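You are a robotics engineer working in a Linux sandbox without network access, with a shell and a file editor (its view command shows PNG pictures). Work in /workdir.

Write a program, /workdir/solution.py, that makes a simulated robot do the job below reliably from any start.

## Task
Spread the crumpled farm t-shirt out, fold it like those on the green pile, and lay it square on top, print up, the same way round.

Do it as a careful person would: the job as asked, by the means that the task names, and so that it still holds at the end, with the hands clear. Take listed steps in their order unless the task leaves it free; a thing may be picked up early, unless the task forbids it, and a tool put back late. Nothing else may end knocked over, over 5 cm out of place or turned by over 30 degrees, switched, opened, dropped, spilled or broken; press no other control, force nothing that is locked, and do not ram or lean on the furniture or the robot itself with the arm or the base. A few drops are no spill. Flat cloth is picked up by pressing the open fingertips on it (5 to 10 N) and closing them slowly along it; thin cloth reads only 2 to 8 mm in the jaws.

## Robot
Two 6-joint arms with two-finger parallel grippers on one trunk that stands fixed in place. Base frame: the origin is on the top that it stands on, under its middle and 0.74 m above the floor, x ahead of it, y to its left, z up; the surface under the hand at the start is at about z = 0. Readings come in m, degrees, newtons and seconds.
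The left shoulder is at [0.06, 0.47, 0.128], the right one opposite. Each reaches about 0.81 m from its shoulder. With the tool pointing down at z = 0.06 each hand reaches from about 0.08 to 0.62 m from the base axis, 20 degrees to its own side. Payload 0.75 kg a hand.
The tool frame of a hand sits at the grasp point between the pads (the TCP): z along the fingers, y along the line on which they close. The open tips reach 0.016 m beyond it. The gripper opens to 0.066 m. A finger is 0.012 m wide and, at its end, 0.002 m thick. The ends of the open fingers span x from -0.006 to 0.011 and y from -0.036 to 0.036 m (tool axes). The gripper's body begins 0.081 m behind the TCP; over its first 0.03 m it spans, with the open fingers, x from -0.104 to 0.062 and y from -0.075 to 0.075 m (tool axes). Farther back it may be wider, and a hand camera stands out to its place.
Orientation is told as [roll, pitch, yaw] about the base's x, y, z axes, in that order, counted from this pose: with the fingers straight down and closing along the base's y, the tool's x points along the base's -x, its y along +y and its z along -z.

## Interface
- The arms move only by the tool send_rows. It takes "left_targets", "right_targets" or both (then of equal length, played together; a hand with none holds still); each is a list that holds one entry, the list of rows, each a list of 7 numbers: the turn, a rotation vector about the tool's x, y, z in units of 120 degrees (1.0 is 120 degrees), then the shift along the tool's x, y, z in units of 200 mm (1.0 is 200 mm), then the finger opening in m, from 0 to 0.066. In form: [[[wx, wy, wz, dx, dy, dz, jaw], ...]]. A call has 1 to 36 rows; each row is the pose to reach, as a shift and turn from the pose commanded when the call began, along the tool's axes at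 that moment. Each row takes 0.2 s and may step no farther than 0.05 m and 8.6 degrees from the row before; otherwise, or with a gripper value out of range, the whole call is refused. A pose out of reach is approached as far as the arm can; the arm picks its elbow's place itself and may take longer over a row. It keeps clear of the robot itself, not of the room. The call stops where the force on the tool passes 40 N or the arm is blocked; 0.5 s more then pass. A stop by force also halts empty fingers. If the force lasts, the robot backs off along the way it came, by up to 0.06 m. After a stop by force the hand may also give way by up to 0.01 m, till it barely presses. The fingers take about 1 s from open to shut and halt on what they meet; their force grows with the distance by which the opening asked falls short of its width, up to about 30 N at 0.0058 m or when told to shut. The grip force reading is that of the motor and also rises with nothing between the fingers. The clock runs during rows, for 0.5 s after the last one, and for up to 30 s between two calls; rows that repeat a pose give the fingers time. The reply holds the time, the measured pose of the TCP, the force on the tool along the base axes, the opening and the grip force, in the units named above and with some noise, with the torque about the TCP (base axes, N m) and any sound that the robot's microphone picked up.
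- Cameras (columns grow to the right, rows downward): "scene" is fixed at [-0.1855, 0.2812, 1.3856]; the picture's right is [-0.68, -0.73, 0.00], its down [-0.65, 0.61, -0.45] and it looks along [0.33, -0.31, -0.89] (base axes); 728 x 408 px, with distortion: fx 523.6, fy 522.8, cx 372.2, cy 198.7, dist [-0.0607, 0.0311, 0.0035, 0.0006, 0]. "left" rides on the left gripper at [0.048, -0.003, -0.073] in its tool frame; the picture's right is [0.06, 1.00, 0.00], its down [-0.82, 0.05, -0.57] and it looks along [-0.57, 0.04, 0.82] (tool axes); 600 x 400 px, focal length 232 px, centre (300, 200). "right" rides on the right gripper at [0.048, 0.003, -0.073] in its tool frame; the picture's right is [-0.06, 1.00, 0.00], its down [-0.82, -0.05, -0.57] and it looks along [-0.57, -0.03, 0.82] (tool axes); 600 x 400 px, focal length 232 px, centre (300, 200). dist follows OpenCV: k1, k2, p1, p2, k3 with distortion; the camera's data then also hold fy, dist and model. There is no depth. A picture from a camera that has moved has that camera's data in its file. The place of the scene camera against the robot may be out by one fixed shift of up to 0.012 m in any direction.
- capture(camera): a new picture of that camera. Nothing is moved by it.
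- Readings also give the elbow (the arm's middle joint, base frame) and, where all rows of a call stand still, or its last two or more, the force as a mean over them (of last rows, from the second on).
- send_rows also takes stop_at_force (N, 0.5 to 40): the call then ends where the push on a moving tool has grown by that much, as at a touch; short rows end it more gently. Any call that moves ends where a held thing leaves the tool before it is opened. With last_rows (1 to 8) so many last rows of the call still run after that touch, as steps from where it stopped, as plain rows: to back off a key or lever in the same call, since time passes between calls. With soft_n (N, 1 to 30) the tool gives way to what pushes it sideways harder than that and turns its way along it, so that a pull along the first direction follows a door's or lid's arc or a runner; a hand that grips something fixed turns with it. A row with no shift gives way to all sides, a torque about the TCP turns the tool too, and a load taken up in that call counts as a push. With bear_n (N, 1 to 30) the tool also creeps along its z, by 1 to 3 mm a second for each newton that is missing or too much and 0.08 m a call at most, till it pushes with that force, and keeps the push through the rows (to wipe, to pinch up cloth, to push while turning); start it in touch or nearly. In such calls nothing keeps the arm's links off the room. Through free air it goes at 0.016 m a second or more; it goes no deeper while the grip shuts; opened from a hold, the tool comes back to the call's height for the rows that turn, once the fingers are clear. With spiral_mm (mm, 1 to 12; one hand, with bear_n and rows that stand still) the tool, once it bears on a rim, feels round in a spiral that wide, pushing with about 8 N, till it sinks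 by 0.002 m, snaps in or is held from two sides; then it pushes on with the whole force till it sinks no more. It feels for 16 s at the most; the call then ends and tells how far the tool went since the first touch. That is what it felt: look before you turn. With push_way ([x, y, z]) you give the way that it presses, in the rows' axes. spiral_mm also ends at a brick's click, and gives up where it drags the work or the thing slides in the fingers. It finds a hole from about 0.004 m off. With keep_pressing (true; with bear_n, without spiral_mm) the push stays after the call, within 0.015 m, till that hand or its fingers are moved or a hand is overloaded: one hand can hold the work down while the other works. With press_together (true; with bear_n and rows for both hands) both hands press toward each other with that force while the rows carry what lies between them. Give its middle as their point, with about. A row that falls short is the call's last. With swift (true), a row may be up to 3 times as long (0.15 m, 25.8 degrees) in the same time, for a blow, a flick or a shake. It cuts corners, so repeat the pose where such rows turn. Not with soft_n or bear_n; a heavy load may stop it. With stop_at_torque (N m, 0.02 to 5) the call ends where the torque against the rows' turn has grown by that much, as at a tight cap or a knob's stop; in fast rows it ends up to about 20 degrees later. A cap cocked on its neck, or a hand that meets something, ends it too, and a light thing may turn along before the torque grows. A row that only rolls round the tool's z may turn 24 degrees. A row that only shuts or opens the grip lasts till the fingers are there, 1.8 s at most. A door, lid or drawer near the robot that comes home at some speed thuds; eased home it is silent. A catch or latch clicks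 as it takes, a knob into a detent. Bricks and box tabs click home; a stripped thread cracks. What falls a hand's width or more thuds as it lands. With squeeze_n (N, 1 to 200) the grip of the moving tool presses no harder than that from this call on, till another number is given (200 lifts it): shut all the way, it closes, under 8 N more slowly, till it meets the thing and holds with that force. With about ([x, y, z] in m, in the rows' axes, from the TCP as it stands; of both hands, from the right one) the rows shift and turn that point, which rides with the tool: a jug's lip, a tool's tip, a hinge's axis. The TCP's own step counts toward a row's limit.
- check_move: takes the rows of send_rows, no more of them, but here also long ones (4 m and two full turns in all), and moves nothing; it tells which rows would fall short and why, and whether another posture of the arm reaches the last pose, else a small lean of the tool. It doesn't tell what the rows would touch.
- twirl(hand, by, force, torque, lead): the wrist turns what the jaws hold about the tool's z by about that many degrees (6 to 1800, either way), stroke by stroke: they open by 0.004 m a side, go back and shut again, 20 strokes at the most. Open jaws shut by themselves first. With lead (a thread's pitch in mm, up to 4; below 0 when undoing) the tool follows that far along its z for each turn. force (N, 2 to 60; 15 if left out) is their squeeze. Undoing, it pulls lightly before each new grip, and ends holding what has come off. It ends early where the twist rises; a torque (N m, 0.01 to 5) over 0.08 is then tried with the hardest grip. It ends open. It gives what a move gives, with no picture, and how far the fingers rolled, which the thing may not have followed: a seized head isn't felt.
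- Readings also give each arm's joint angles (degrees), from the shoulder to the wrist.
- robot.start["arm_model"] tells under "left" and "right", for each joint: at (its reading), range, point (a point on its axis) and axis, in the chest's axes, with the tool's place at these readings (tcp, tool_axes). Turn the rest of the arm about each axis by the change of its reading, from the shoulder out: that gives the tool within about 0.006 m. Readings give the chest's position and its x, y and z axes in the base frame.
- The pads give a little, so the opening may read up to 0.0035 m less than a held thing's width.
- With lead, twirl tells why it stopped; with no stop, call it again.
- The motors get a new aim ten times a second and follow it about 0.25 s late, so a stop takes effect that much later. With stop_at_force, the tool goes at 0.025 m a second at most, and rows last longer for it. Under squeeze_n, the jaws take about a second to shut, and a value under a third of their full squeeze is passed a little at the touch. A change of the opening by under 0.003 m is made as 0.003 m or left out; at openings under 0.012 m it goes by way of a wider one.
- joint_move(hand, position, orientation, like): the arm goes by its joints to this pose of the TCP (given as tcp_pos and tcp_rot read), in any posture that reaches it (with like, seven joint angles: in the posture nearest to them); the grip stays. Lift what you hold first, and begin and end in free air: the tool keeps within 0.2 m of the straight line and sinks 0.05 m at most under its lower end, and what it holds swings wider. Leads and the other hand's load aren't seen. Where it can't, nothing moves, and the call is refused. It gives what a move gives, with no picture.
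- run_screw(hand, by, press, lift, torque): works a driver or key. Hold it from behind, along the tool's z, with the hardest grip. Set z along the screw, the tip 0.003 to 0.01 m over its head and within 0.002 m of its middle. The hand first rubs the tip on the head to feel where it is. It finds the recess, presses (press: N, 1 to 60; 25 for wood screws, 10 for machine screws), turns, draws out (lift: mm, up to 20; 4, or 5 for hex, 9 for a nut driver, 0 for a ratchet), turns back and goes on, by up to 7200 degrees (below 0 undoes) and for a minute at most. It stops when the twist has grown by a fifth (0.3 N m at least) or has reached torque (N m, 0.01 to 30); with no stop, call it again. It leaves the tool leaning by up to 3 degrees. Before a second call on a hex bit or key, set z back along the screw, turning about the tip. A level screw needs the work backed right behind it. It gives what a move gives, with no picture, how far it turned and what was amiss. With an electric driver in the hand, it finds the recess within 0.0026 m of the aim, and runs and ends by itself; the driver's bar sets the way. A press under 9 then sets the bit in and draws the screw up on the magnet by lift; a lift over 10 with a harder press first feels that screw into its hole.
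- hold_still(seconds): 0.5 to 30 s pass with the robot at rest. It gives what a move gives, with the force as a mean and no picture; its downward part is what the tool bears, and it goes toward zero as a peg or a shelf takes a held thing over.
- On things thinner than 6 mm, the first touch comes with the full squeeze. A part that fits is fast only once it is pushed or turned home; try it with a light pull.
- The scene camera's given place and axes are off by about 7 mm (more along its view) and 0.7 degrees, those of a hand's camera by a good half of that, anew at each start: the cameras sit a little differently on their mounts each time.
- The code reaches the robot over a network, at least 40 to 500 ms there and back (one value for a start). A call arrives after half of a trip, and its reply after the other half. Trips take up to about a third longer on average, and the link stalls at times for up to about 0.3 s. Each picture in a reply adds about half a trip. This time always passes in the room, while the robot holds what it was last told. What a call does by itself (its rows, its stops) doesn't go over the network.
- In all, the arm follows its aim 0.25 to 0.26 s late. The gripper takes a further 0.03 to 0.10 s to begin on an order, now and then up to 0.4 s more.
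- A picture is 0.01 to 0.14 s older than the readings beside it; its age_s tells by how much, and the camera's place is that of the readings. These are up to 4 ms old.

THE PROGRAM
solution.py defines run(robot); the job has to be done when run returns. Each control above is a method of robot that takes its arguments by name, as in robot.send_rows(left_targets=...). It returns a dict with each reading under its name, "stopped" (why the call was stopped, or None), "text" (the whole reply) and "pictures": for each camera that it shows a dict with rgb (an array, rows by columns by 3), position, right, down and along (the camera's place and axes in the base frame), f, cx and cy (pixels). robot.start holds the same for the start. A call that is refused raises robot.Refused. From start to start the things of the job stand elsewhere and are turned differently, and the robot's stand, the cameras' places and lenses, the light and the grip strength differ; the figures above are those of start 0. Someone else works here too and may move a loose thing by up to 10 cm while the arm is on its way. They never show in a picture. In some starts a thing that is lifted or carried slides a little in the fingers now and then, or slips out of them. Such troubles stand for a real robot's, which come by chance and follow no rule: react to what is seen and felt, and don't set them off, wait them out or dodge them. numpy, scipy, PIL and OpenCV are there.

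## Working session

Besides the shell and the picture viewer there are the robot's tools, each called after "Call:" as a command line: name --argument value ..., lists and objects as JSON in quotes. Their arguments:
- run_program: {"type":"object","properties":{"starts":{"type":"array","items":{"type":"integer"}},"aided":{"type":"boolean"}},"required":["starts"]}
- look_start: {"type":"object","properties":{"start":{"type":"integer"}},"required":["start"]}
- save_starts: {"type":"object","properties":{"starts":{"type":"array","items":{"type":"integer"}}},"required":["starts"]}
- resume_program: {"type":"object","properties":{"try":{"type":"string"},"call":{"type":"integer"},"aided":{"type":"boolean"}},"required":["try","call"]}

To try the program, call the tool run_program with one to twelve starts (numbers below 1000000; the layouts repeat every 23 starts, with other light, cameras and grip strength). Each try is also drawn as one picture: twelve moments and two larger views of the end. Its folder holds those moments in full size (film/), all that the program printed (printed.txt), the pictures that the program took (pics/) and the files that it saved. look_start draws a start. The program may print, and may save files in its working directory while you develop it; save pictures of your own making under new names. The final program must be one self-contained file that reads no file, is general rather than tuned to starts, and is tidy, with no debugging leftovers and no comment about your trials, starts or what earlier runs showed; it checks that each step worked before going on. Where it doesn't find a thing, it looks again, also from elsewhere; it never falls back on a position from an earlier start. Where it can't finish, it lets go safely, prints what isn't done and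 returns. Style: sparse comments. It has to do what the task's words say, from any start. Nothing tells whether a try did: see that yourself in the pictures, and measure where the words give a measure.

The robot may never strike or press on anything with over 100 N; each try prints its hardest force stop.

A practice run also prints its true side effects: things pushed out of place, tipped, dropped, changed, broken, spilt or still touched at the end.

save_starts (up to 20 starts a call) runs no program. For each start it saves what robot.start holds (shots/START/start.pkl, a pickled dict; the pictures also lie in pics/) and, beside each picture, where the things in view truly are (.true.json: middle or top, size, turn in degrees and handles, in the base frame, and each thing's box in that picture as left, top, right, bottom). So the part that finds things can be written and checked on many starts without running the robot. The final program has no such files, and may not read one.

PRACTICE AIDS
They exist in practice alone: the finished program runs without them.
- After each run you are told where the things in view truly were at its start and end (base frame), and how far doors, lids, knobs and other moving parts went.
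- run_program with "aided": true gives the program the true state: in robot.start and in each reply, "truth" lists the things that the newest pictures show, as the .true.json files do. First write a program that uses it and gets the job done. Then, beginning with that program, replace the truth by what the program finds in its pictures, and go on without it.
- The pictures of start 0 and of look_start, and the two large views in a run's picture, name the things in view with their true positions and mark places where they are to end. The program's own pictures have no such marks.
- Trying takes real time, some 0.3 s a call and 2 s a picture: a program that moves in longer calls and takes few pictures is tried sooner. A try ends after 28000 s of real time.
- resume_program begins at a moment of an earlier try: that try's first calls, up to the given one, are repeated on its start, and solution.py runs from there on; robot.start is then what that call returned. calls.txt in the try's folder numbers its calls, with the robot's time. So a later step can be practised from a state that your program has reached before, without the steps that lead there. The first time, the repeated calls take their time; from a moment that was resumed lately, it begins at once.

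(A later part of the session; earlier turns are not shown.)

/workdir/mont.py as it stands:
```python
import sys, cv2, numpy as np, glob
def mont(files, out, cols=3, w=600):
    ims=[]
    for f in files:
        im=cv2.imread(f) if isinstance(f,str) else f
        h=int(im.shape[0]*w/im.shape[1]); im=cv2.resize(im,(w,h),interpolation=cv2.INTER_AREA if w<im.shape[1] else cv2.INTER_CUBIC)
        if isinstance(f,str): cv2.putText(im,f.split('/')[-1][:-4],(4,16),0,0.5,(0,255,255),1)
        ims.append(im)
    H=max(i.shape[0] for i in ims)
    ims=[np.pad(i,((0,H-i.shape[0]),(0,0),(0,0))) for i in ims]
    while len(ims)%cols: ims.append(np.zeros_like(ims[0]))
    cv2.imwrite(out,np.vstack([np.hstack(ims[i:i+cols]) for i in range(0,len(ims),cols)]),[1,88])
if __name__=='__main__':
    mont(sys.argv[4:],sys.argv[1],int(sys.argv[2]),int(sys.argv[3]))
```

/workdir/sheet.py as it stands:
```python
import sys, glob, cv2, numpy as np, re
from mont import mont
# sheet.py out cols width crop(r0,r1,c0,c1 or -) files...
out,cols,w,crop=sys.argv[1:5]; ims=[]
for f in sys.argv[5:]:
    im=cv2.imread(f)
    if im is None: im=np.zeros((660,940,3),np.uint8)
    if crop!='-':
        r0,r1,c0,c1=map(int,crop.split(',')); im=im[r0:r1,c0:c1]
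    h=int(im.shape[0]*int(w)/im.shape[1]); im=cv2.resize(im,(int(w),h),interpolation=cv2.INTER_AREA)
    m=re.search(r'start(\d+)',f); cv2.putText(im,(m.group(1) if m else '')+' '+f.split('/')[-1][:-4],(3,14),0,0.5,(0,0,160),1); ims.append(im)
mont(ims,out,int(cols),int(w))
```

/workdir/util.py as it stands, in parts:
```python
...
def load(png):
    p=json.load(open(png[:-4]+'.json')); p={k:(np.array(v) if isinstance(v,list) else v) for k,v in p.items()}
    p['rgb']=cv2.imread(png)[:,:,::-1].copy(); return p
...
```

```bash
cd /workdir && P=runs/012_start5/pics; python3 sheet.py v/a.jpg 3 600 - $P/056_right.png $P/061_left.png $P/075_left.png $P/095_left.png $P/105_right.png $P/111_left.png $P/123_right.png $P/128_left.png $P/132_left.png $P/133_right.png $P/139_left.png $P/140_right.png; ls runs/012_start5/ runs/012_start5/film
```

```text
runs/012_start5/:
calls.txt
film
film.png
log.txt
pics
printed.txt
recs.json
s01_heap.jpg
s02_line.jpg
s03_laid.jpg
s04_laid.jpg
s05_flat.jpg
s06_fold.jpg
s07_fold.jpg
s08_fold.jpg
s09_lifted.jpg
s10_half.jpg
s11_done.jpg
solution.py
t_hang.jpg
t_over.jpg

runs/012_start5/film:
00_0s.png
01_12s.png
02_29s.png
03_62s.png
04_93s.png
05_123s.png
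06_135s.png
07_157s.png
08_192s.png
09_225s.png
10_248s.png
11_274s.png
```

View /workdir/v/a.jpg

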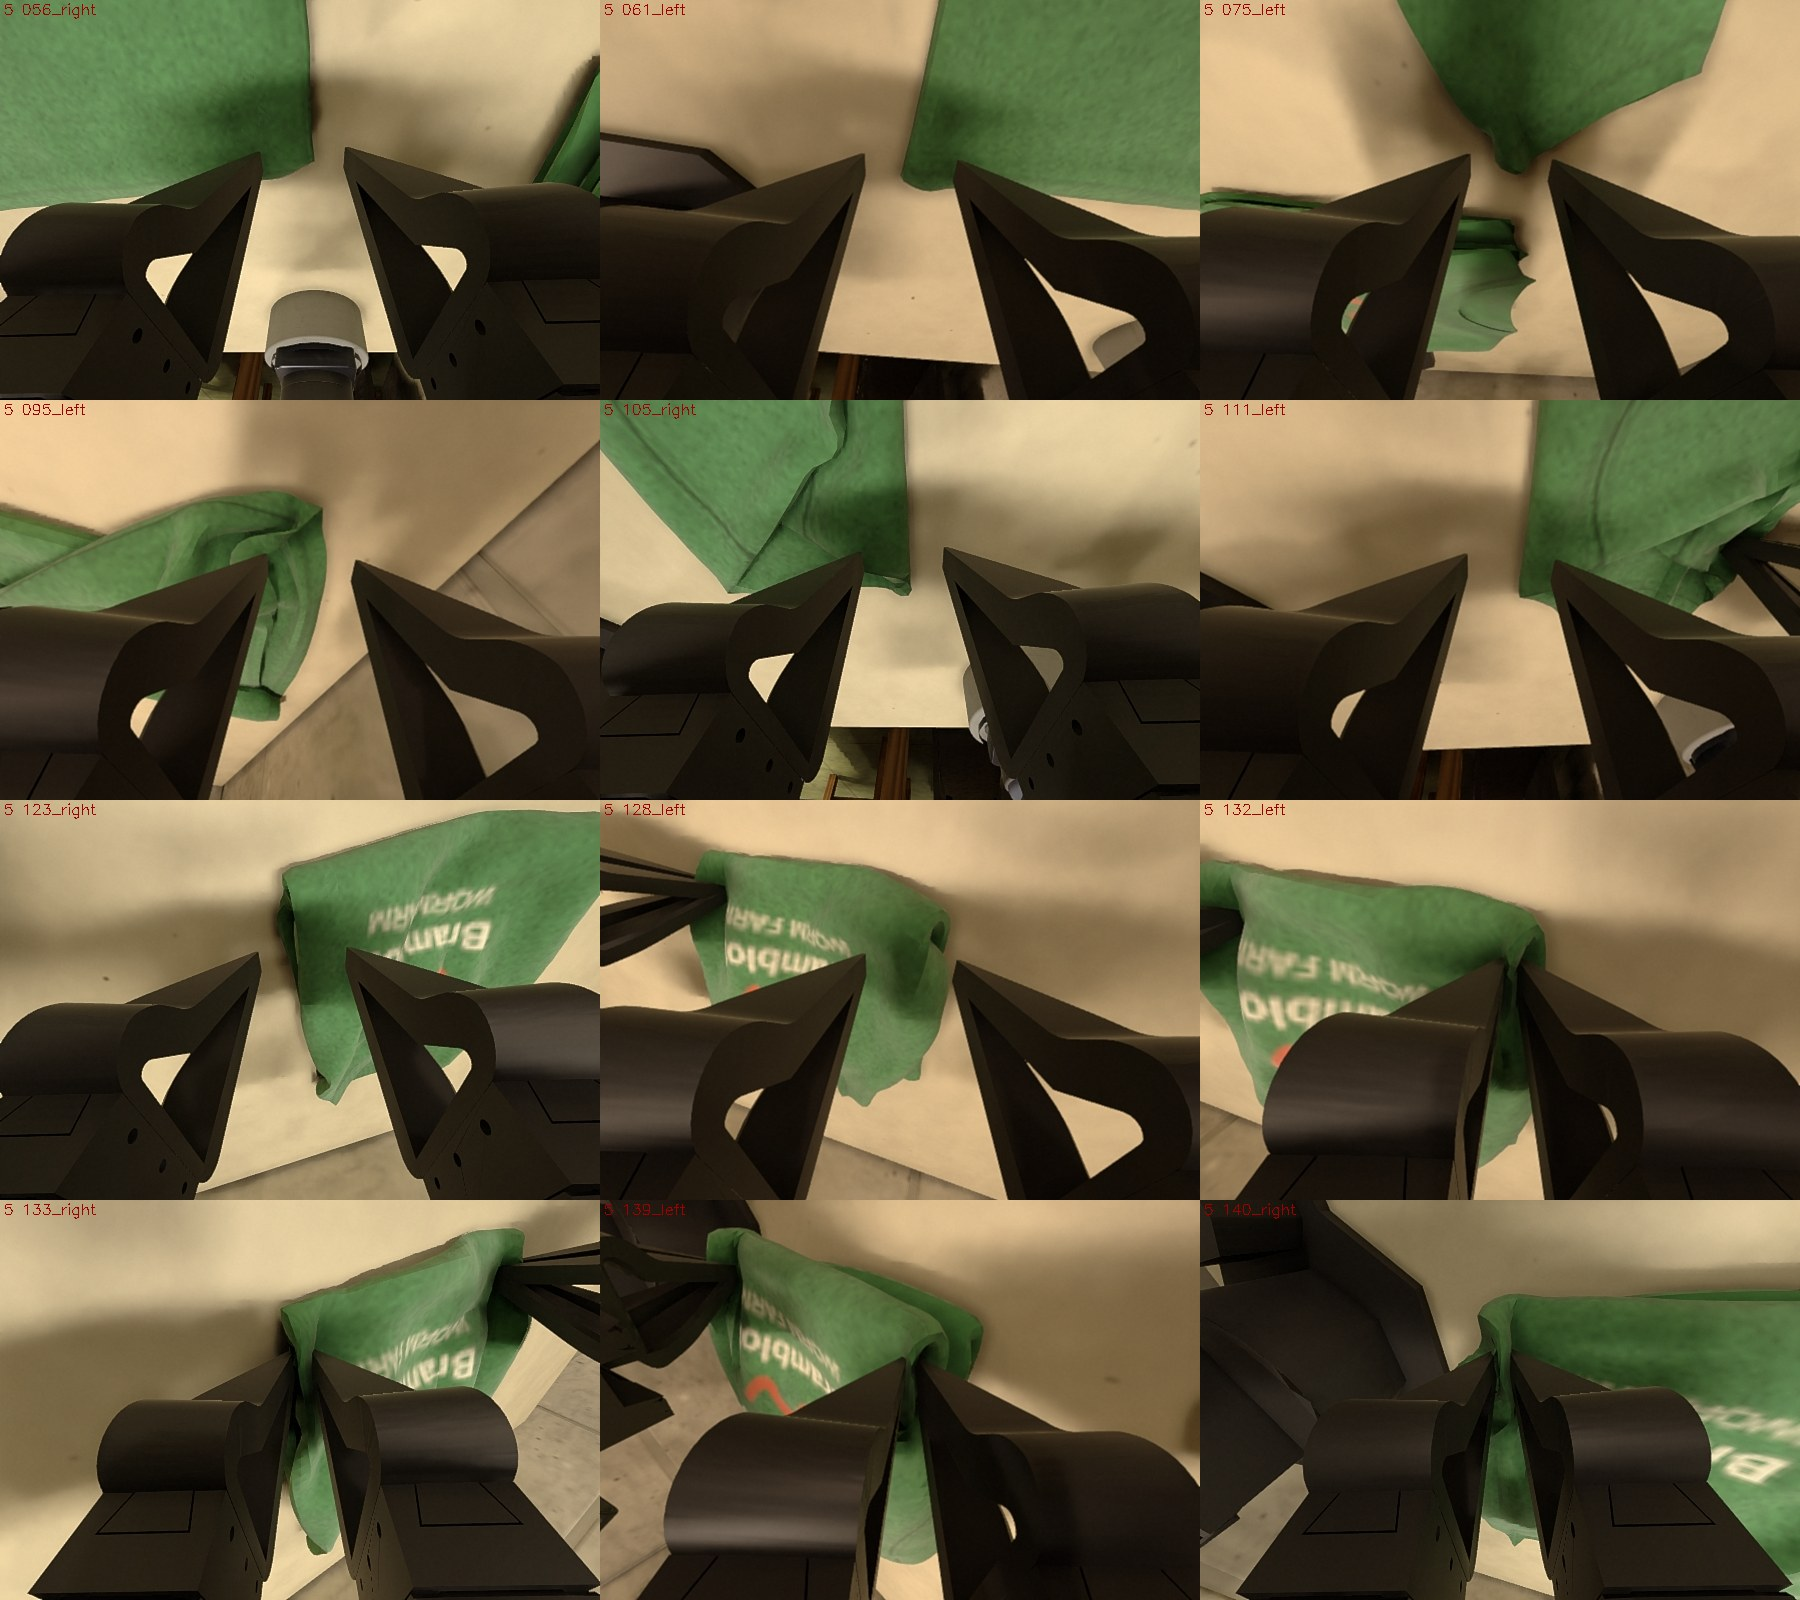

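View /workdir/runs/012_start5/film.png

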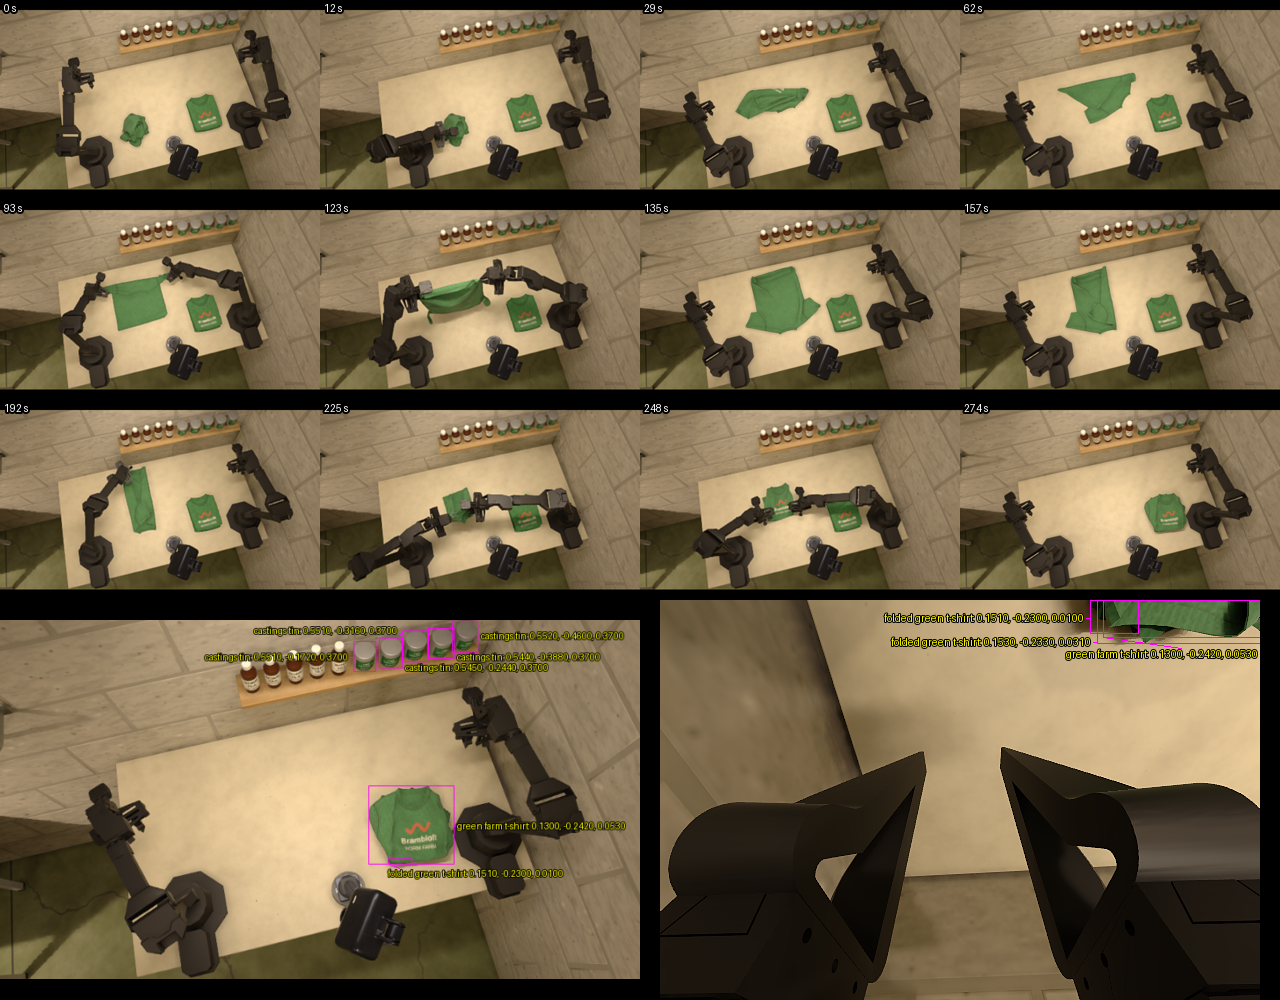

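```bash
cd /workdir && python3 sheet.py v/a.jpg 7 280 - runs/012_start17/s0[5-9]*.jpg runs/012_start17/s1*.jpg runs/012_start10/s0[6-9]*.jpg runs/012_start10/s1*.jpg runs/012_start4/s0[5-9]*.jpg runs/012_start4/s1[01]*.jpg runs/012_start6/s0[5-9]*.jpg runs/012_start6/s1[01]*.jpg runs/012_start0/s0[5-9]*.jpg runs/012_start0/s1[01]*.jpg runs/012_start13/s0[6-9]*.jpg runs/012_start13/s1[012]*.jpg runs/012_start15/s0[5-9]*.jpg runs/012_start15/s1[01]*.jpg; cat sheet.py
```

```text
import sys, glob, cv2, numpy as np, re
from mont import mont
# sheet.py out cols width crop(r0,r1,c0,c1 or -) files...
out,cols,w,crop=sys.argv[1:5]; ims=[]
for f in sys.argv[5:]:
    im=cv2.imread(f)
    if im is None: im=np.zeros((660,940,3),np.uint8)
    if crop!='-':
        r0,r1,c0,c1=map(int,crop.split(',')); im=im[r0:r1,c0:c1]
    h=int(im.shape[0]*int(w)/im.shape[1]); im=cv2.resize(im,(int(w),h),interpolation=cv2.INTER_AREA)
    m=re.search(r'start(\d+)',f); cv2.putText(im,(m.group(1) if m else '')+' '+f.split('/')[-1][:-4],(3,14),0,0.5,(0,0,160),1); ims.append(im)
mont(ims,out,int(cols),int(w))
```

View /workdir/v/a.jpg

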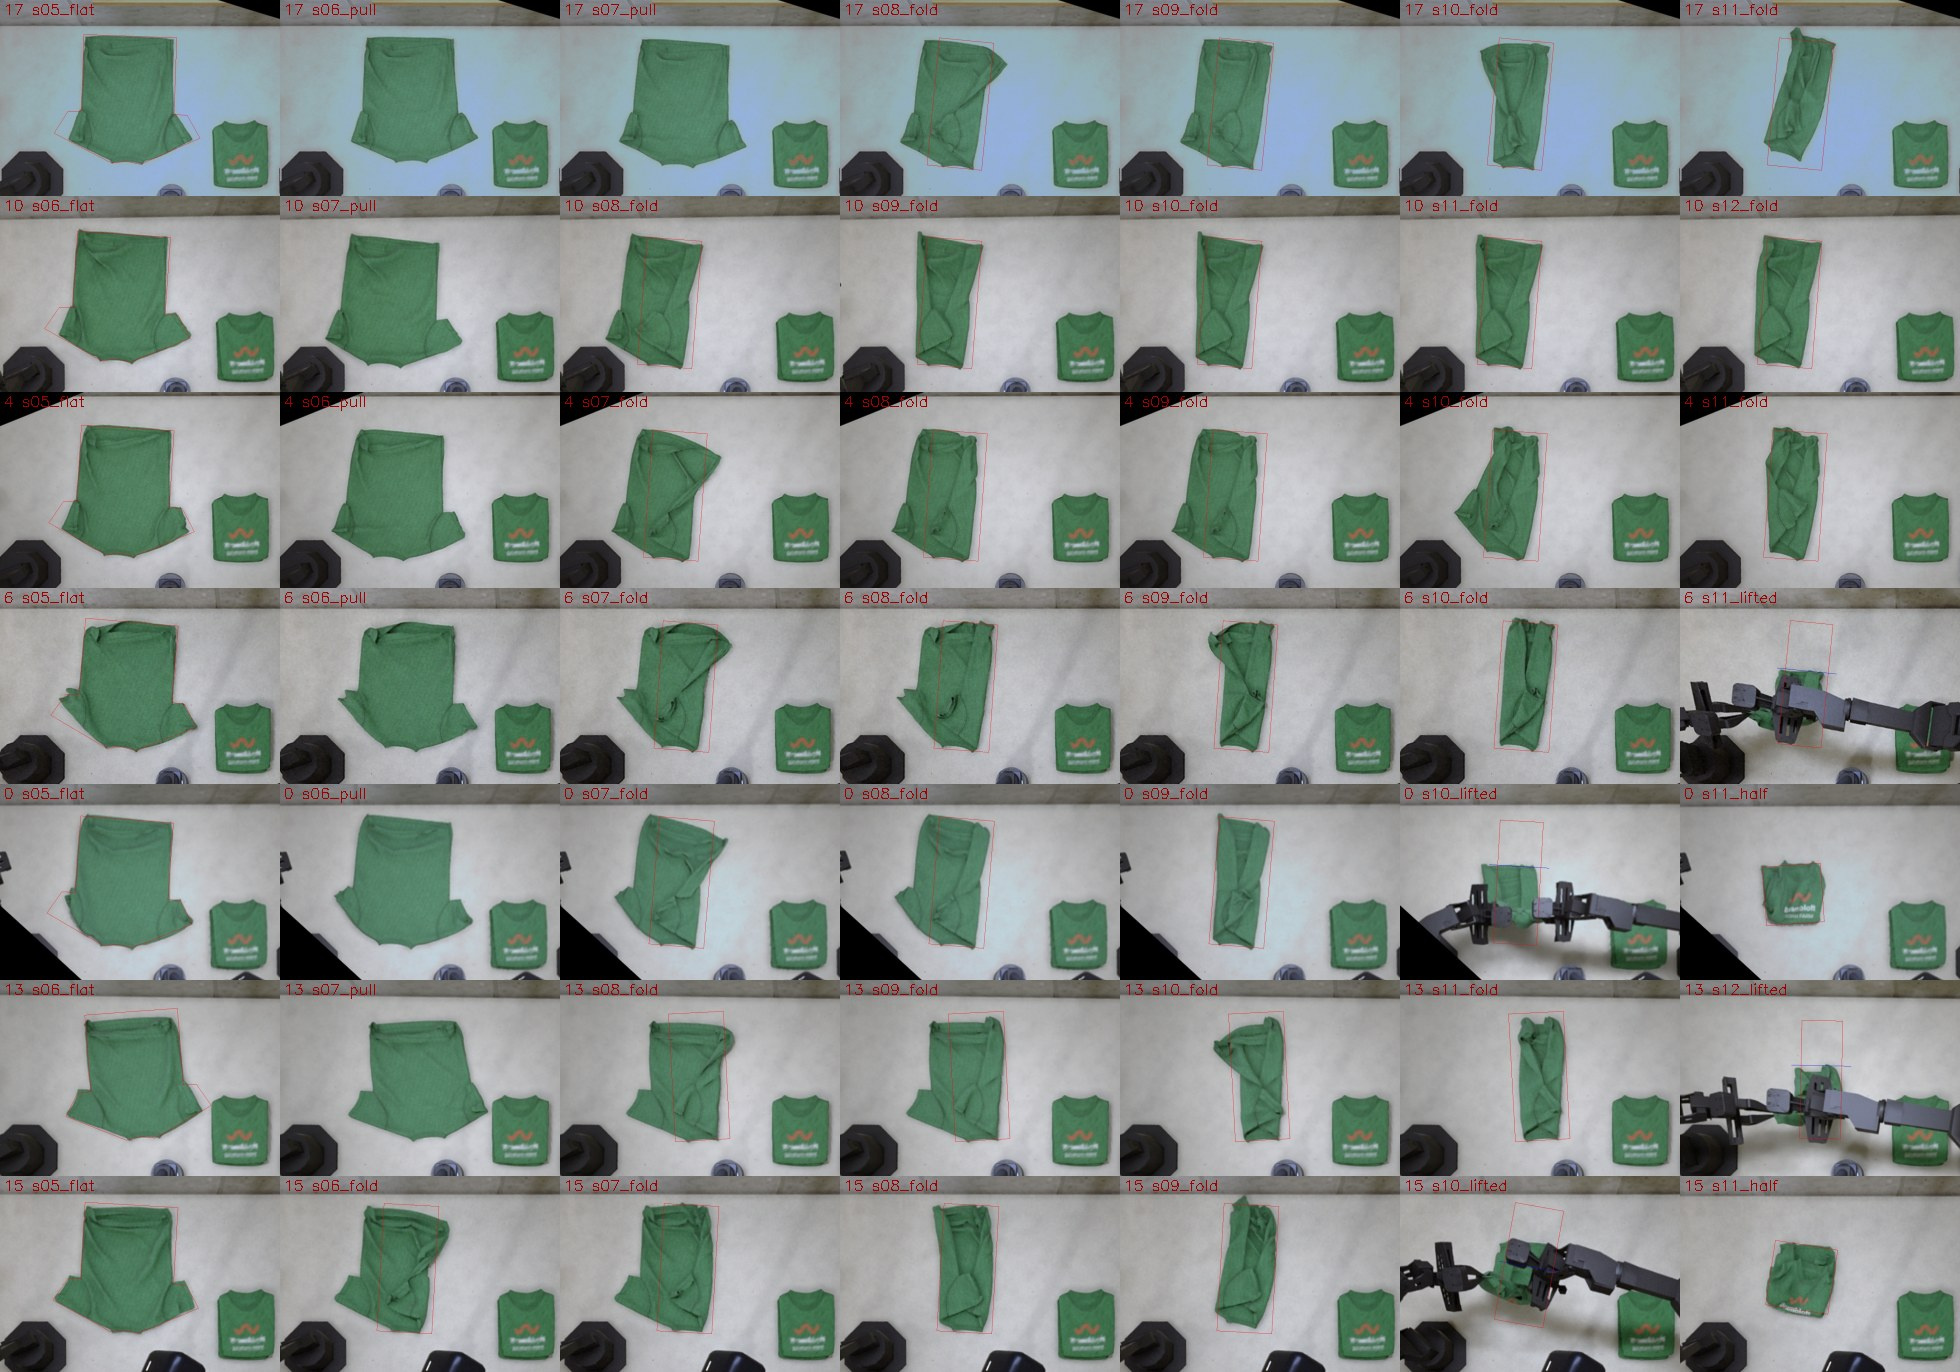

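```bash
cd /workdir && python3 - <<'E'
import json
for s in (5,0):
    r=json.load(open(f'runs/012_start{s}/recs.json'))
    for x in r:
        if x['cam']=='scene':
            t=[t for t in x['truth'] if t['name']=='green farm t-shirt']
            if t: print(x['n'],{k:v for k,v in t[0].items() if k not in('name','box')})
    print([t for t in r[-1]['truth'] if 'folded' in t['name']])
E
cat util.py; cat dev/fake.py; cat /tmp/t5.py; cat /tmp/t1.py | head -40
```

```text
1 {'centre': [0.151, 0.211, 0.036], 'corners': [[0.211, 0.135, 0.007], [0.234, 0.243, 0.023], [0.114, 0.311, 0.009], [0.042, 0.21, 0.008]], 'top_z': 0.118, 'own_corners': [[0.136, 0.185, 0.002], [0.146, 0.239, 0.002], [0.122, 0.294, 0.001], [0.203, 0.179, 0.001]], 'lies_open': 0.17, 'neck': [0.133, 0.25, 0.056]}
2 {'centre': [0.151, 0.211, 0.036], 'corners': [[0.211, 0.135, 0.007], [0.234, 0.243, 0.023], [0.114, 0.311, 0.009], [0.042, 0.21, 0.008]], 'top_z': 0.118, 'own_corners': [[0.136, 0.185, 0.002], [0.146, 0.239, 0.002], [0.122, 0.294, 0.001], [0.203, 0.179, 0.001]], 'lies_open': 0.17, 'neck': [0.133, 0.25, 0.056]}
11 {'centre': [0.34, 0.193, 0.01], 'corners': [[0.367, -0.037, 0.006], [0.428, 0.34, 0.012], [0.323, 0.437, 0.008], [0.297, -0.012, 0.023]], 'top_z': 0.043, 'own_corners': [[0.323, 0.437, 0.008], [0.313, 0.278, 0.03], [0.345, -0.012, 0.03], [0.334, 0.344, 0.001]], 'lies_open': 0.43, 'neck': [0.26, 0.116, 0.003]}
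26 {'centre': [0.378, 0.125, 0.006], 'corners': [[0.245, 0.013, 0.002], [0.461, -0.117, 0.013], [0.463, 0.403, 0.011], [0.193, 0.238, 0.004]], 'top_z': 0.024, 'own_corners': [[0.463, 0.403, 0.011], [0.266, 0.167, 0.017], [0.417, -0.119, 0.017], [0.192, 0.225, 0.012]], 'lies_open': 0.6, 'neck': [0.295, -0.012, 0.002]}
41 {'centre': [0.368, 0.148, 0.006], 'corners': [[0.198, -0.009, 0.015], [0.465, -0.089, 0.018], [0.465, 0.386, 0.008], [0.167, 0.315, 0.003]], 'top_z': 0.026, 'own_corners': [[0.167, 0.315, 0.003], [0.202, 0.004, 0.002], [0.458, -0.095, 0.018], [0.439, 0.385, 0.007]], 'lies_open': 0.71, 'neck': [0.378, 0.139, 0.006]}
55 {'centre': [0.321, 0.145, 0.004], 'corners': [[0.224, -0.097, 0.011], [0.55, 0.018, 0.007], [0.537, 0.288, 0.016], [0.201, 0.381, 0.005]], 'top_z': 0.027, 'own_corners': [[0.519, 0.281, 0.027], [0.534, 0.02, 0.019], [0.224, -0.097, 0.011], [0.201, 0.381, 0.005]], 'lies_open': 0.95, 'neck': [0.121, 0.132, 0.004]}
56 {'centre': [0.321, 0.145, 0.004], 'corners': [[0.224, -0.097, 0.011], [0.55, 0.018, 0.007], [0.537, 0.288, 0.016], [0.201, 0.381, 0.005]], 'top_z': 0.027, 'own_corners': [[0.519, 0.281, 0.027], [0.534, 0.02, 0.019], [0.224, -0.097, 0.011], [0.201, 0.381, 0.005]], 'lies_open': 0.95, 'neck': [0.121, 0.132, 0.004]}
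57 {'centre': [0.321, 0.145, 0.004], 'corners': [[0.224, -0.097, 0.011], [0.55, 0.018, 0.007], [0.537, 0.288, 0.016], [0.201, 0.381, 0.005]], 'top_z': 0.027, 'own_corners': [[0.519, 0.281, 0.027], [0.534, 0.02, 0.019], [0.224, -0.097, 0.011], [0.201, 0.381, 0.005]], 'lies_open': 0.95, 'neck': [0.121, 0.132, 0.004]}
65 {'centre': [0.322, 0.179, 0.006], 'corners': [[0.551, 0.056, 0.023], [0.537, 0.288, 0.016], [0.201, 0.381, 0.005], [0.118, 0.08, 0.006]], 'top_z': 0.033, 'own_corners': [[0.519, 0.28, 0.027], [0.541, 0.073, 0.005], [0.238, 0.224, 0.026], [0.201, 0.381, 0.005]], 'lies_open': 0.7, 'neck': [0.122, 0.132, 0.002]}
73 {'centre': [0.322, 0.151, 0.009], 'corners': [[0.118, 0.08, 0.006], [0.552, 0.061, 0.021], [0.498, 0.297, 0.003], [0.132, 0.219, 0.011]], 'top_z': 0.036, 'own_corners': [[0.488, 0.288, 0.018], [0.541, 0.078, 0.004], [0.241, 0.187, 0.02], [0.222, 0.089, 0.034]], 'lies_open': 0.5, 'neck': [0.122, 0.133, 0.002]}
81 {'centre': [0.326, 0.148, 0.009], 'corners': [[0.118, 0.082, 0.007], [0.553, 0.061, 0.018], [0.549, 0.228, 0.003], [0.135, 0.222, 0.011]], 'top_z': 0.034, 'own_corners': [[0.55, 0.177, 0.007], [0.542, 0.079, 0.004], [0.245, 0.191, 0.02], [0.227, 0.091, 0.032]], 'lies_open': 0.47, 'neck': [0.124, 0.136, 0.002]}
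82 {'centre': [0.326, 0.148, 0.009], 'corners': [[0.118, 0.082, 0.007], [0.553, 0.061, 0.018], [0.549, 0.228, 0.003], [0.135, 0.222, 0.011]], 'top_z': 0.034, 'own_corners': [[0.55, 0.177, 0.007], [0.542, 0.079, 0.004], [0.245, 0.191, 0.02], [0.227, 0.091, 0.032]], 'lies_open': 0.47, 'neck': [0.124, 0.136, 0.002]}
93 {'centre': [0.223, 0.156, 0.1], 'corners': [[0.165, 0.077, 0.209], [0.399, 0.079, 0.017], [0.374, 0.252, 0.003], [0.162, 0.225, 0.21]], 'top_z': 0.259, 'own_corners': [[0.379, 0.194, 0.007], [0.387, 0.1, 0.004], [0.185, 0.205, 0.163], [0.221, 0.195, 0.109]], 'lies_open': 0.29, 'neck': [0.124, 0.134, 0.219]}
97 {'centre': [0.301, 0.151, 0.017], 'corners': [[0.218, 0.054, 0.021], [0.44, 0.087, 0.02], [0.373, 0.253, 0.002], [0.205, 0.232, 0.035]], 'top_z': 0.054, 'own_corners': [[0.379, 0.195, 0.004], [0.391, 0.096, 0.004], [0.33, 0.109, 0.016], [0.311, 0.184, 0.021]], 'lies_open': 0.28, 'neck': [0.429, 0.133, 0.002]}
98 {'centre': [0.301, 0.151, 0.017], 'corners': [[0.218, 0.054, 0.021], [0.44, 0.087, 0.02], [0.373, 0.253, 0.002], [0.205, 0.232, 0.035]], 'top_z': 0.054, 'own_corners': [[0.379, 0.195, 0.004], [0.391, 0.096, 0.004], [0.33, 0.109, 0.016], [0.311, 0.184, 0.021]], 'lies_open': 0.28, 'neck': [0.429, 0.133, 0.002]}
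111 {'centre': [0.418, 0.167, 0.18], 'corners': [[0.419, 0.067, 0.114], [0.474, 0.061, 0.114], [0.415, 0.3, 0.136], [0.36, 0.239, 0.19]], 'top_z': 0.278, 'own_corners': [[0.411, 0.225, 0.066], [0.437, 0.089, 0.081], [0.432, 0.114, 0.148], [0.4, 0.24, 0.128]], 'lies_open': 0.14, 'neck': [0.46, 0.132, 0.08]}
113 {'centre': [0.243, -0.241, 0.175], 'corners': [[0.243, -0.369, 0.097], [0.306, -0.341, 0.12], [0.275, -0.123, 0.11], [0.243, -0.113, 0.123]], 'top_z': 0.282, 'own_corners': [[0.256, -0.202, 0.058], [0.251, -0.342, 0.091], [0.245, -0.307, 0.147], [0.249, -0.171, 0.115]], 'lies_open': 0.16, 'neck': [0.293, -0.276, 0.075]}
120 {'centre': [0.13, -0.242, 0.053], 'corners': [[0.251, -0.324, 0.048], [0.229, -0.132, 0.037], [0.049, -0.138, 0.05], [0.021, -0.309, 0.06]], 'top_z': 0.085, 'own_corners': [[0.225, -0.195, 0.047], [0.171, -0.368, 0.005], [0.159, -0.319, 0.057], [0.2, -0.16, 0.049]], 'lies_open': 0.34, 'neck': [0.253, -0.276, 0.043]}
[{'name': 'folded green t-shirt', 'centre': [0.151, -0.23, 0.01], 'size': [0.189, 0.229, 0.021], 'yaw': -91.0, 'tilt': 0, 'foot_top_z': [-0.002, 0.022]}]
1 {'centre': [0.224, 0.186, 0.036], 'corners': [[0.264, 0.098, 0.006], [0.312, 0.197, 0.023], [0.211, 0.292, 0.009], [0.117, 0.211, 0.008]], 'top_z': 0.117, 'own_corners': [[0.203, 0.164, 0.002], [0.225, 0.214, 0.002], [0.215, 0.273, 0.001], [0.266, 0.142, 0.001]], 'lies_open': 0.17, 'neck': [0.216, 0.228, 0.056]}
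2 {'centre': [0.224, 0.186, 0.036], 'corners': [[0.264, 0.098, 0.006], [0.312, 0.197, 0.023], [0.211, 0.292, 0.009], [0.117, 0.211, 0.008]], 'top_z': 0.117, 'own_corners': [[0.203, 0.164, 0.002], [0.225, 0.214, 0.002], [0.215, 0.273, 0.001], [0.266, 0.142, 0.001]], 'lies_open': 0.17, 'neck': [0.216, 0.228, 0.056]}
11 {'centre': [0.366, 0.151, 0.013], 'corners': [[0.325, -0.062, 0.002], [0.381, -0.061, 0.027], [0.396, 0.357, 0.011], [0.343, 0.381, 0.006]], 'top_z': 0.047, 'own_corners': [[0.341, 0.377, 0.015], [0.315, 0.2, 0.001], [0.338, -0.033, 0.022], [0.357, 0.271, 0.005]], 'lies_open': 0.38, 'neck': [0.344, 0.073, 0.002]}
28 {'centre': [0.374, 0.09, 0.005], 'corners': [[0.267, -0.078, 0.002], [0.473, -0.143, 0.016], [0.473, 0.354, 0.024], [0.185, 0.227, 0.004]], 'top_z': 0.03, 'own_corners': [[0.473, 0.354, 0.024], [0.299, 0.109, 0.011], [0.457, -0.138, 0.011], [0.184, 0.217, 0.004]], 'lies_open': 0.68, 'neck': [0.247, -0.029, 0.002]}
43 {'centre': [0.354, 0.126, 0.006], 'corners': [[0.46, -0.122, 0.01], [0.459, 0.362, 0.01], [0.19, 0.299, 0.002], [0.16, -0.004, 0.013]], 'top_z': 0.027, 'own_corners': [[0.19, 0.299, 0.002], [0.165, -0.001, 0.004], [0.448, -0.114, 0.009], [0.454, 0.36, 0.011]], 'lies_open': 0.68, 'neck': [0.358, 0.124, 0.006]}
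57 {'centre': [0.319, 0.147, 0.005], 'corners': [[0.189, -0.081, 0.003], [0.529, -0.016, 0.004], [0.551, 0.27, 0.009], [0.118, 0.225, 0.002]], 'top_z': 0.032, 'own_corners': [[0.548, 0.255, 0.016], [0.525, -0.001, 0.01], [0.195, -0.077, 0.003], [0.282, 0.302, 0.005]], 'lies_open': 0.92, 'neck': [0.12, 0.169, 0.002]}
58 {'centre': [0.319, 0.147, 0.005], 'corners': [[0.189, -0.081, 0.003], [0.529, -0.016, 0.004], [0.551, 0.27, 0.009], [0.118, 0.225, 0.002]], 'top_z': 0.032, 'own_corners': [[0.548, 0.255, 0.016], [0.525, -0.001, 0.01], [0.195, -0.077, 0.003], [0.282, 0.302, 0.005]], 'lies_open': 0.92, 'neck': [0.12, 0.169, 0.002]}
66 {'centre': [0.321, 0.15, 0.005], 'corners': [[0.529, -0.016, 0.004], [0.56, 0.263, 0.003], [0.19, 0.312, 0.008], [0.189, -0.081, 0.003]], 'top_z': 0.024, 'own_corners': [[0.548, 0.255, 0.016], [0.525, 0.0, 0.01], [0.195, -0.077, 0.004], [0.29, 0.337, 0.009]], 'lies_open': 0.95, 'neck': [0.125, 0.173, 0.002]}
67 {'centre': [0.321, 0.15, 0.005], 'corners': [[0.529, -0.016, 0.004], [0.56, 0.263, 0.003], [0.19, 0.312, 0.008], [0.189, -0.081, 0.003]], 'top_z': 0.024, 'own_corners': [[0.548, 0.255, 0.016], [0.525, 0.0, 0.01], [0.195, -0.077, 0.004], [0.29, 0.337, 0.009]], 'lies_open': 0.95, 'neck': [0.125, 0.173, 0.002]}
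75 {'centre': [0.317, 0.187, 0.008], 'corners': [[0.467, -0.004, 0.02], [0.561, 0.253, 0.004], [0.268, 0.369, 0.007], [0.106, 0.117, 0.002]], 'top_z': 0.039, 'own_corners': [[0.547, 0.245, 0.016], [0.467, 0.015, 0.016], [0.208, 0.226, 0.023], [0.288, 0.336, 0.009]], 'lies_open': 0.67, 'neck': [0.124, 0.169, 0.003]}
83 {'centre': [0.322, 0.191, 0.008], 'corners': [[0.51, 0.063, 0.003], [0.561, 0.258, 0.004], [0.268, 0.369, 0.007], [0.106, 0.117, 0.002]], 'top_z': 0.036, 'own_corners': [[0.548, 0.25, 0.016], [0.513, 0.109, 0.011], [0.212, 0.226, 0.024], [0.288, 0.336, 0.009]], 'lies_open': 0.64, 'neck': [0.124, 0.169, 0.003]}
91 {'centre': [0.32, 0.165, 0.011], 'corners': [[0.51, 0.063, 0.003], [0.553, 0.228, 0.022], [0.143, 0.251, 0.004], [0.105, 0.122, 0.002]], 'top_z': 0.041, 'own_corners': [[0.53, 0.221, 0.006], [0.513, 0.109, 0.011], [0.208, 0.212, 0.012], [0.271, 0.157, 0.012]], 'lies_open': 0.44, 'neck': [0.125, 0.174, 0.003]}
92 {'centre': [0.32, 0.165, 0.011], 'corners': [[0.51, 0.063, 0.003], [0.553, 0.228, 0.022], [0.143, 0.251, 0.004], [0.105, 0.122, 0.002]], 'top_z': 0.041, 'own_corners': [[0.53, 0.221, 0.006], [0.513, 0.109, 0.011], [0.208, 0.212, 0.012], [0.271, 0.157, 0.012]], 'lies_open': 0.44, 'neck': [0.125, 0.174, 0.003]}
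103 {'centre': [0.224, 0.193, 0.091], 'corners': [[0.153, 0.101, 0.206], [0.389, 0.115, 0.008], [0.389, 0.286, 0.012], [0.161, 0.261, 0.173]], 'top_z': 0.251, 'own_corners': [[0.368, 0.269, 0.004], [0.371, 0.16, 0.012], [0.192, 0.235, 0.159], [0.213, 0.243, 0.108]], 'lies_open': 0.3, 'neck': [0.125, 0.181, 0.216]}
107 {'centre': [0.284, 0.18, 0.018], 'corners': [[0.202, 0.092, 0.013], [0.391, 0.096, 0.016], [0.388, 0.288, 0.012], [0.203, 0.259, 0.03]], 'top_z': 0.064, 'own_corners': [[0.368, 0.269, 0.004], [0.373, 0.159, 0.007], [0.251, 0.169, 0.006], [0.281, 0.233, 0.019]], 'lies_open': 0.27, 'neck': [0.396, 0.164, 0.008]}
108 {'centre': [0.284, 0.18, 0.018], 'corners': [[0.202, 0.092, 0.013], [0.391, 0.096, 0.016], [0.388, 0.288, 0.012], [0.203, 0.259, 0.03]], 'top_z': 0.064, 'own_corners': [[0.368, 0.269, 0.004], [0.373, 0.159, 0.007], [0.251, 0.169, 0.006], [0.281, 0.233, 0.019]], 'lies_open': 0.27, 'neck': [0.396, 0.164, 0.008]}
121 {'centre': [0.395, 0.193, 0.176], 'corners': [[0.456, 0.095, 0.12], [0.433, 0.29, 0.143], [0.359, 0.293, 0.068], [0.353, 0.126, 0.216]], 'top_z': 0.256, 'own_corners': [[0.397, 0.287, 0.062], [0.429, 0.143, 0.074], [0.386, 0.18, 0.181], [0.386, 0.246, 0.172]], 'lies_open': 0.15, 'neck': [0.44, 0.167, 0.09]}
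123 {'centre': [0.247, -0.248, 0.18], 'corners': [[0.296, -0.345, 0.119], [0.291, -0.145, 0.135], [0.218, -0.158, 0.065], [0.22, -0.349, 0.103]], 'top_z': 0.264, 'own_corners': [[0.256, -0.165, 0.059], [0.259, -0.322, 0.08], [0.233, -0.265, 0.187], [0.247, -0.188, 0.171]], 'lies_open': 0.15, 'neck': [0.287, -0.271, 0.088]}
130 {'centre': [0.137, -0.252, 0.057], 'corners': [[0.221, -0.348, 0.052], [0.241, -0.164, 0.055], [0.052, -0.167, 0.048], [0.048, -0.32, 0.06]], 'top_z': 0.09, 'own_corners': [[0.246, -0.17, 0.062], [0.225, -0.326, 0.014], [0.119, -0.266, 0.055], [0.159, -0.184, 0.059]], 'lies_open': 0.28, 'neck': [0.243, -0.272, 0.043]}
[{'name': 'folded green t-shirt', 'centre': [0.152, -0.232, 0.031], 'size': [0.189, 0.229, 0.021], 'yaw': -89.0, 'tilt': 0, 'foot_top_z': [0.021, 0.042]}, {'name': 'folded green t-shirt', 'centre': [0.151, -0.23, 0.01], 'size': [0.189, 0.229, 0.021], 'yaw': -92.0, 'tilt': 0, 'foot_top_z': [-0.002, 0.022]}]
import pickle, json, numpy as np, cv2
def project(p, P):
    P=np.asarray(P,float); d=P-np.asarray(p['position'])
    z=d@np.asarray(p['along']); x=d@np.asarray(p['right'])/z; y=d@np.asarray(p['down'])/z
    if 'dist' in p:
        k1,k2,p1,p2,k3=p['dist']; r=x*x+y*y; g=1+k1*r+k2*r*r+k3*r**3
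        x,y=x*g+2*p1*x*y+p2*(r+2*x*x), y*g+p1*(r+2*y*y)+2*p2*x*y
    return np.stack([p['f']*x+p['cx'],p.get('fy',p['f'])*y+p['cy']],-1)
def top(p,z=0,x0=-0.15,x1=0.7,y0=-0.7,y1=0.7,res=0.001,grid=True):
    xs=np.arange(x1,x0,-res); ys=np.arange(y1,y0,-res)
    X,Y=np.meshgrid(xs,ys,indexing='ij')
    uv=project(p,np.stack([X,Y,np.full_like(X,z)],-1)).astype(np.float32)
    im=cv2.remap(p['rgb'][:,:,::-1].copy(),uv[...,0],uv[...,1],cv2.INTER_CUBIC)
    if grid:
        for x in np.arange(np.ceil(x0*10)/10,x1,0.1):
            r=int((x1-x)/res); im[min(r,len(im)-1),::4]=(255,0,0); cv2.putText(im,f'{x:.1f}',(0,r),0,0.45,(0,255,255),1)
        for y in np.arange(np.ceil(y0*10)/10,y1,0.1):
            c=int((y1-y)/res); im[::4,min(c,im.shape[1]-1)]=(255,0,0); cv2.putText(im,f'{y:.1f}',(c,12),0,0.45,(0,255,255),1)
    return im
def load(png):
    p=json.load(open(png[:-4]+'.json')); p={k:(np.array(v) if isinstance(v,list) else v) for k,v in p.items()}
    p['rgb']=cv2.imread(png)[:,:,::-1].copy(); return p
def scenes(d):
    """(rec, png) for each scene capture of a run"""
    import glob
    recs=[r for r in json.load(open(d+'/recs.json')) if r['cam']=='scene']
    pngs=sorted(glob.glob(d+'/pics/*_scene.png'))
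    return list(zip(recs,pngs[len(pngs)-len(recs):]))
# kinematic dry run: checks row limits and clearances, replays start pictures
import sys, os, pickle, numpy as np
sys.path.insert(0,'/workdir'); os.makedirs('/tmp/t',exist_ok=True); os.chdir('/tmp/t')
import solution as S
from scipy.spatial.transform import Rotation as Rot
class Fake:
    class Refused(Exception): pass
    def __init__(s,st,pics=None):
        import json
        s.start=pickle.load(open(f'/workdir/shots/{st}/start.pkl','rb')); s.start['truth']=json.load(open(f'/workdir/shots/{st}/pics/000_scene.true.json'))['things']
        s.r=dict(s.start); s.pics=pics or []; s.cur=s.start['pictures']['scene']; s.wall=0.6+[t for t in s.start['truth'] if t['name'].startswith('folded')][0]['centre'][0]-0.153
        s.P={h:(np.array(s.r[h+'_tcp_pos']),Rot.from_euler('xyz',s.r[h+'_tcp_rot'],degrees=True).as_matrix()@S.FINGERS_DOWN) for h in S.HANDS}
    def capture(s,camera):
        if camera=='scene' and s.pics: s.cur=s.pics.pop(0)
        if camera=='scene': return {'pictures':{camera:s.cur}}
        p,R=s.P[camera]; import cv2
        pic=dict(position=p+R@[0.048,0,-0.073],right=R@[0,1.,0],down=R@[-0.82,0,-0.57],along=R@[-0.57,0,0.82],f=232.,cx=300.,cy=200.)
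        u,v=np.meshgrid(np.arange(600),np.arange(400)); d=pic['along']+((u-300)/232)[...,None]*pic['right']+((v-200)/232)[...,None]*pic['down']
        P=pic['position']+d*((0.004-pic['position'][2])/np.minimum(d[...,2],-1e-3))[...,None]; uv=S.project(s.cur,P).clip(-9,9999).astype(np.float32)
        pic['rgb']=cv2.remap(s.cur['rgb'],uv[...,0],uv[...,1],1); return {'pictures':{camera:pic}}
    def par(s,h):
        a=S.Arms.__new__(S.Arms); a.now={h+'_tcp_pos':s.P[h][0],h+'_tcp_rot':Rot.from_matrix(s.P[h][1]@S.FINGERS_DOWN).as_euler('xyz',degrees=True),h+'_grip_width':0}
        return a.measured(h)
    def hold_still(s,seconds): return s.r
    def send_rows(s,**k):
        hs=[h for h in S.HANDS if h+'_targets' in k]; n=len(k[hs[0]+'_targets'][0]); assert n<=36
        P0=dict(s.P); worst=(9,); f=3 if k.get('swift') else 1; s.r=dict(s.r)
        for i in range(n):
            for h in hs:
                row=np.array(k[h+'_targets'][0][i]); p=P0[h][0]+P0[h][1]@row[3:6]*0.2; R=P0[h][1]@Rot.from_rotvec(row[:3]*np.radians(120)).as_matrix()
                assert np.linalg.norm(p-s.P[h][0])<=0.05*f and np.degrees(Rot.from_matrix(s.P[h][1].T@R).magnitude())<=8.6*f,(i,h)
                s.P[h]=(p,R); s.r[h+'_grip_width']=max(row[6],0.002)
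            for h in hs: worst=min(worst,(round(float(S.clearance(h,s.par(h),s.wall,s.par(S.OTHER[h]))),3),h,i,s.par(h).round(2).tolist()))
        for h in hs:
            s.r[h+'_tcp_pos']=s.P[h][0].round(4).tolist(); s.r[h+'_tcp_rot']=Rot.from_matrix(s.P[h][1]@S.FINGERS_DOWN).as_euler('xyz',degrees=True).round(1).tolist()
        s.r['clock']=round(s.r['clock']+0.2*n+0.8,1)
        if worst[0]<0.006 or os.environ.get('V'): print('t',s.r['clock'],'rows',n,'tight',worst)
        s.r['stopped']=None
        return s.r
import sys,glob; sys.path.insert(0,'/workdir/dev'); sys.path.insert(0,'/workdir')
from fake import *
import util,time
P={r['n']:util.load(p) for r,p in util.scenes('/workdir/runs/009_start10')}
f=Fake(10); f.pics=[P[k] for k in (1,1,10,32,45,56,56,56,56,65,76,84,92,92,92,92,92,92,92)]
S.run(f); print(f.r['clock'])
import sys,glob; sys.path.insert(0,'/workdir/dev'); sys.path.insert(0,'/workdir')
from fake import *
import util,time
def pics(d):
    return {r['n']:util.load(p) for r,p in util.scenes('/workdir/runs/'+d)}
def moved(p,dx,dy):
    q=dict(p); q['position']=p['position']+[dx,dy,0]; return q
P=pics('009_start10'); Q=pics('009_start6'); R=pics('009_start13'); print(list(P),list(Q),list(R))
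f=Fake(10); f.cur=P[1]
W=S.Worker(f); W.pile=S.grown(S.drawn(np.array([[0,-.105],[.3,-.105],[.3,-.4],[0,-.4]])),0.002); W.wall=0.6; W.arms.wall={h:0.6 for h in S.HANDS}
def stage(name,pic,fn):
    f.cur=pic; t=time.time(); print('==',name)
    try: fn()
    except S.Trouble as e: print('TROUBLE',e); W.park()
    print('   cpu',round(time.time()-t,1))
K=list(P)
def hem():
    T=S.tips(S.shirt_mask(W)); n=[min(T,key=lambda t:S.length(t[0]-c))[0] for c in ([0.2,0.3],[0.2,0])]; print(n); S.hem_lay(W,*n)
for lay in (0,1,2):
    S.V['lay']=lay; stage('hem',moved(P[45],0,0.02),hem)
fr=S.Frame([0.54,0.15],180)
stage('sleeves',moved(R[49],-0.02,0.02),lambda:S.sleeves(W,fr))
for c in (0,1):
    S.V['corner']=c; stage('sides',moved(P[56],-0.02,0.02),lambda:S.side_folds(W,fr))
S.V['over']=0.01
for c in (0,1):
    S.V['roll']=c; f.pics=[moved(P[K[-1]],-0.02,0.02),moved(P[K[-1]],-0.15,0.02)]; stage('half',f.cur,lambda:S.half_fold(W))
fb=S.fit_box
for c in (0,1):
    seq=[(S.Frame([0.31,0.15],0),np.array([0.11,0.093])),(S.Frame([0.153,-0.233],0),np.array([0.115,0.095]))]
    S.fit_box=lambda m:seq.pop(0); S.side_edges=lambda m,b,u:{h:b.table([u,s*0.093]) for h,s in S.SIDE_OF.items()}
    S.V['end']=c; stage('transfer',moved(Q[list(Q)[-1]],0.08,0.02),lambda:S.transfer(W))
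```

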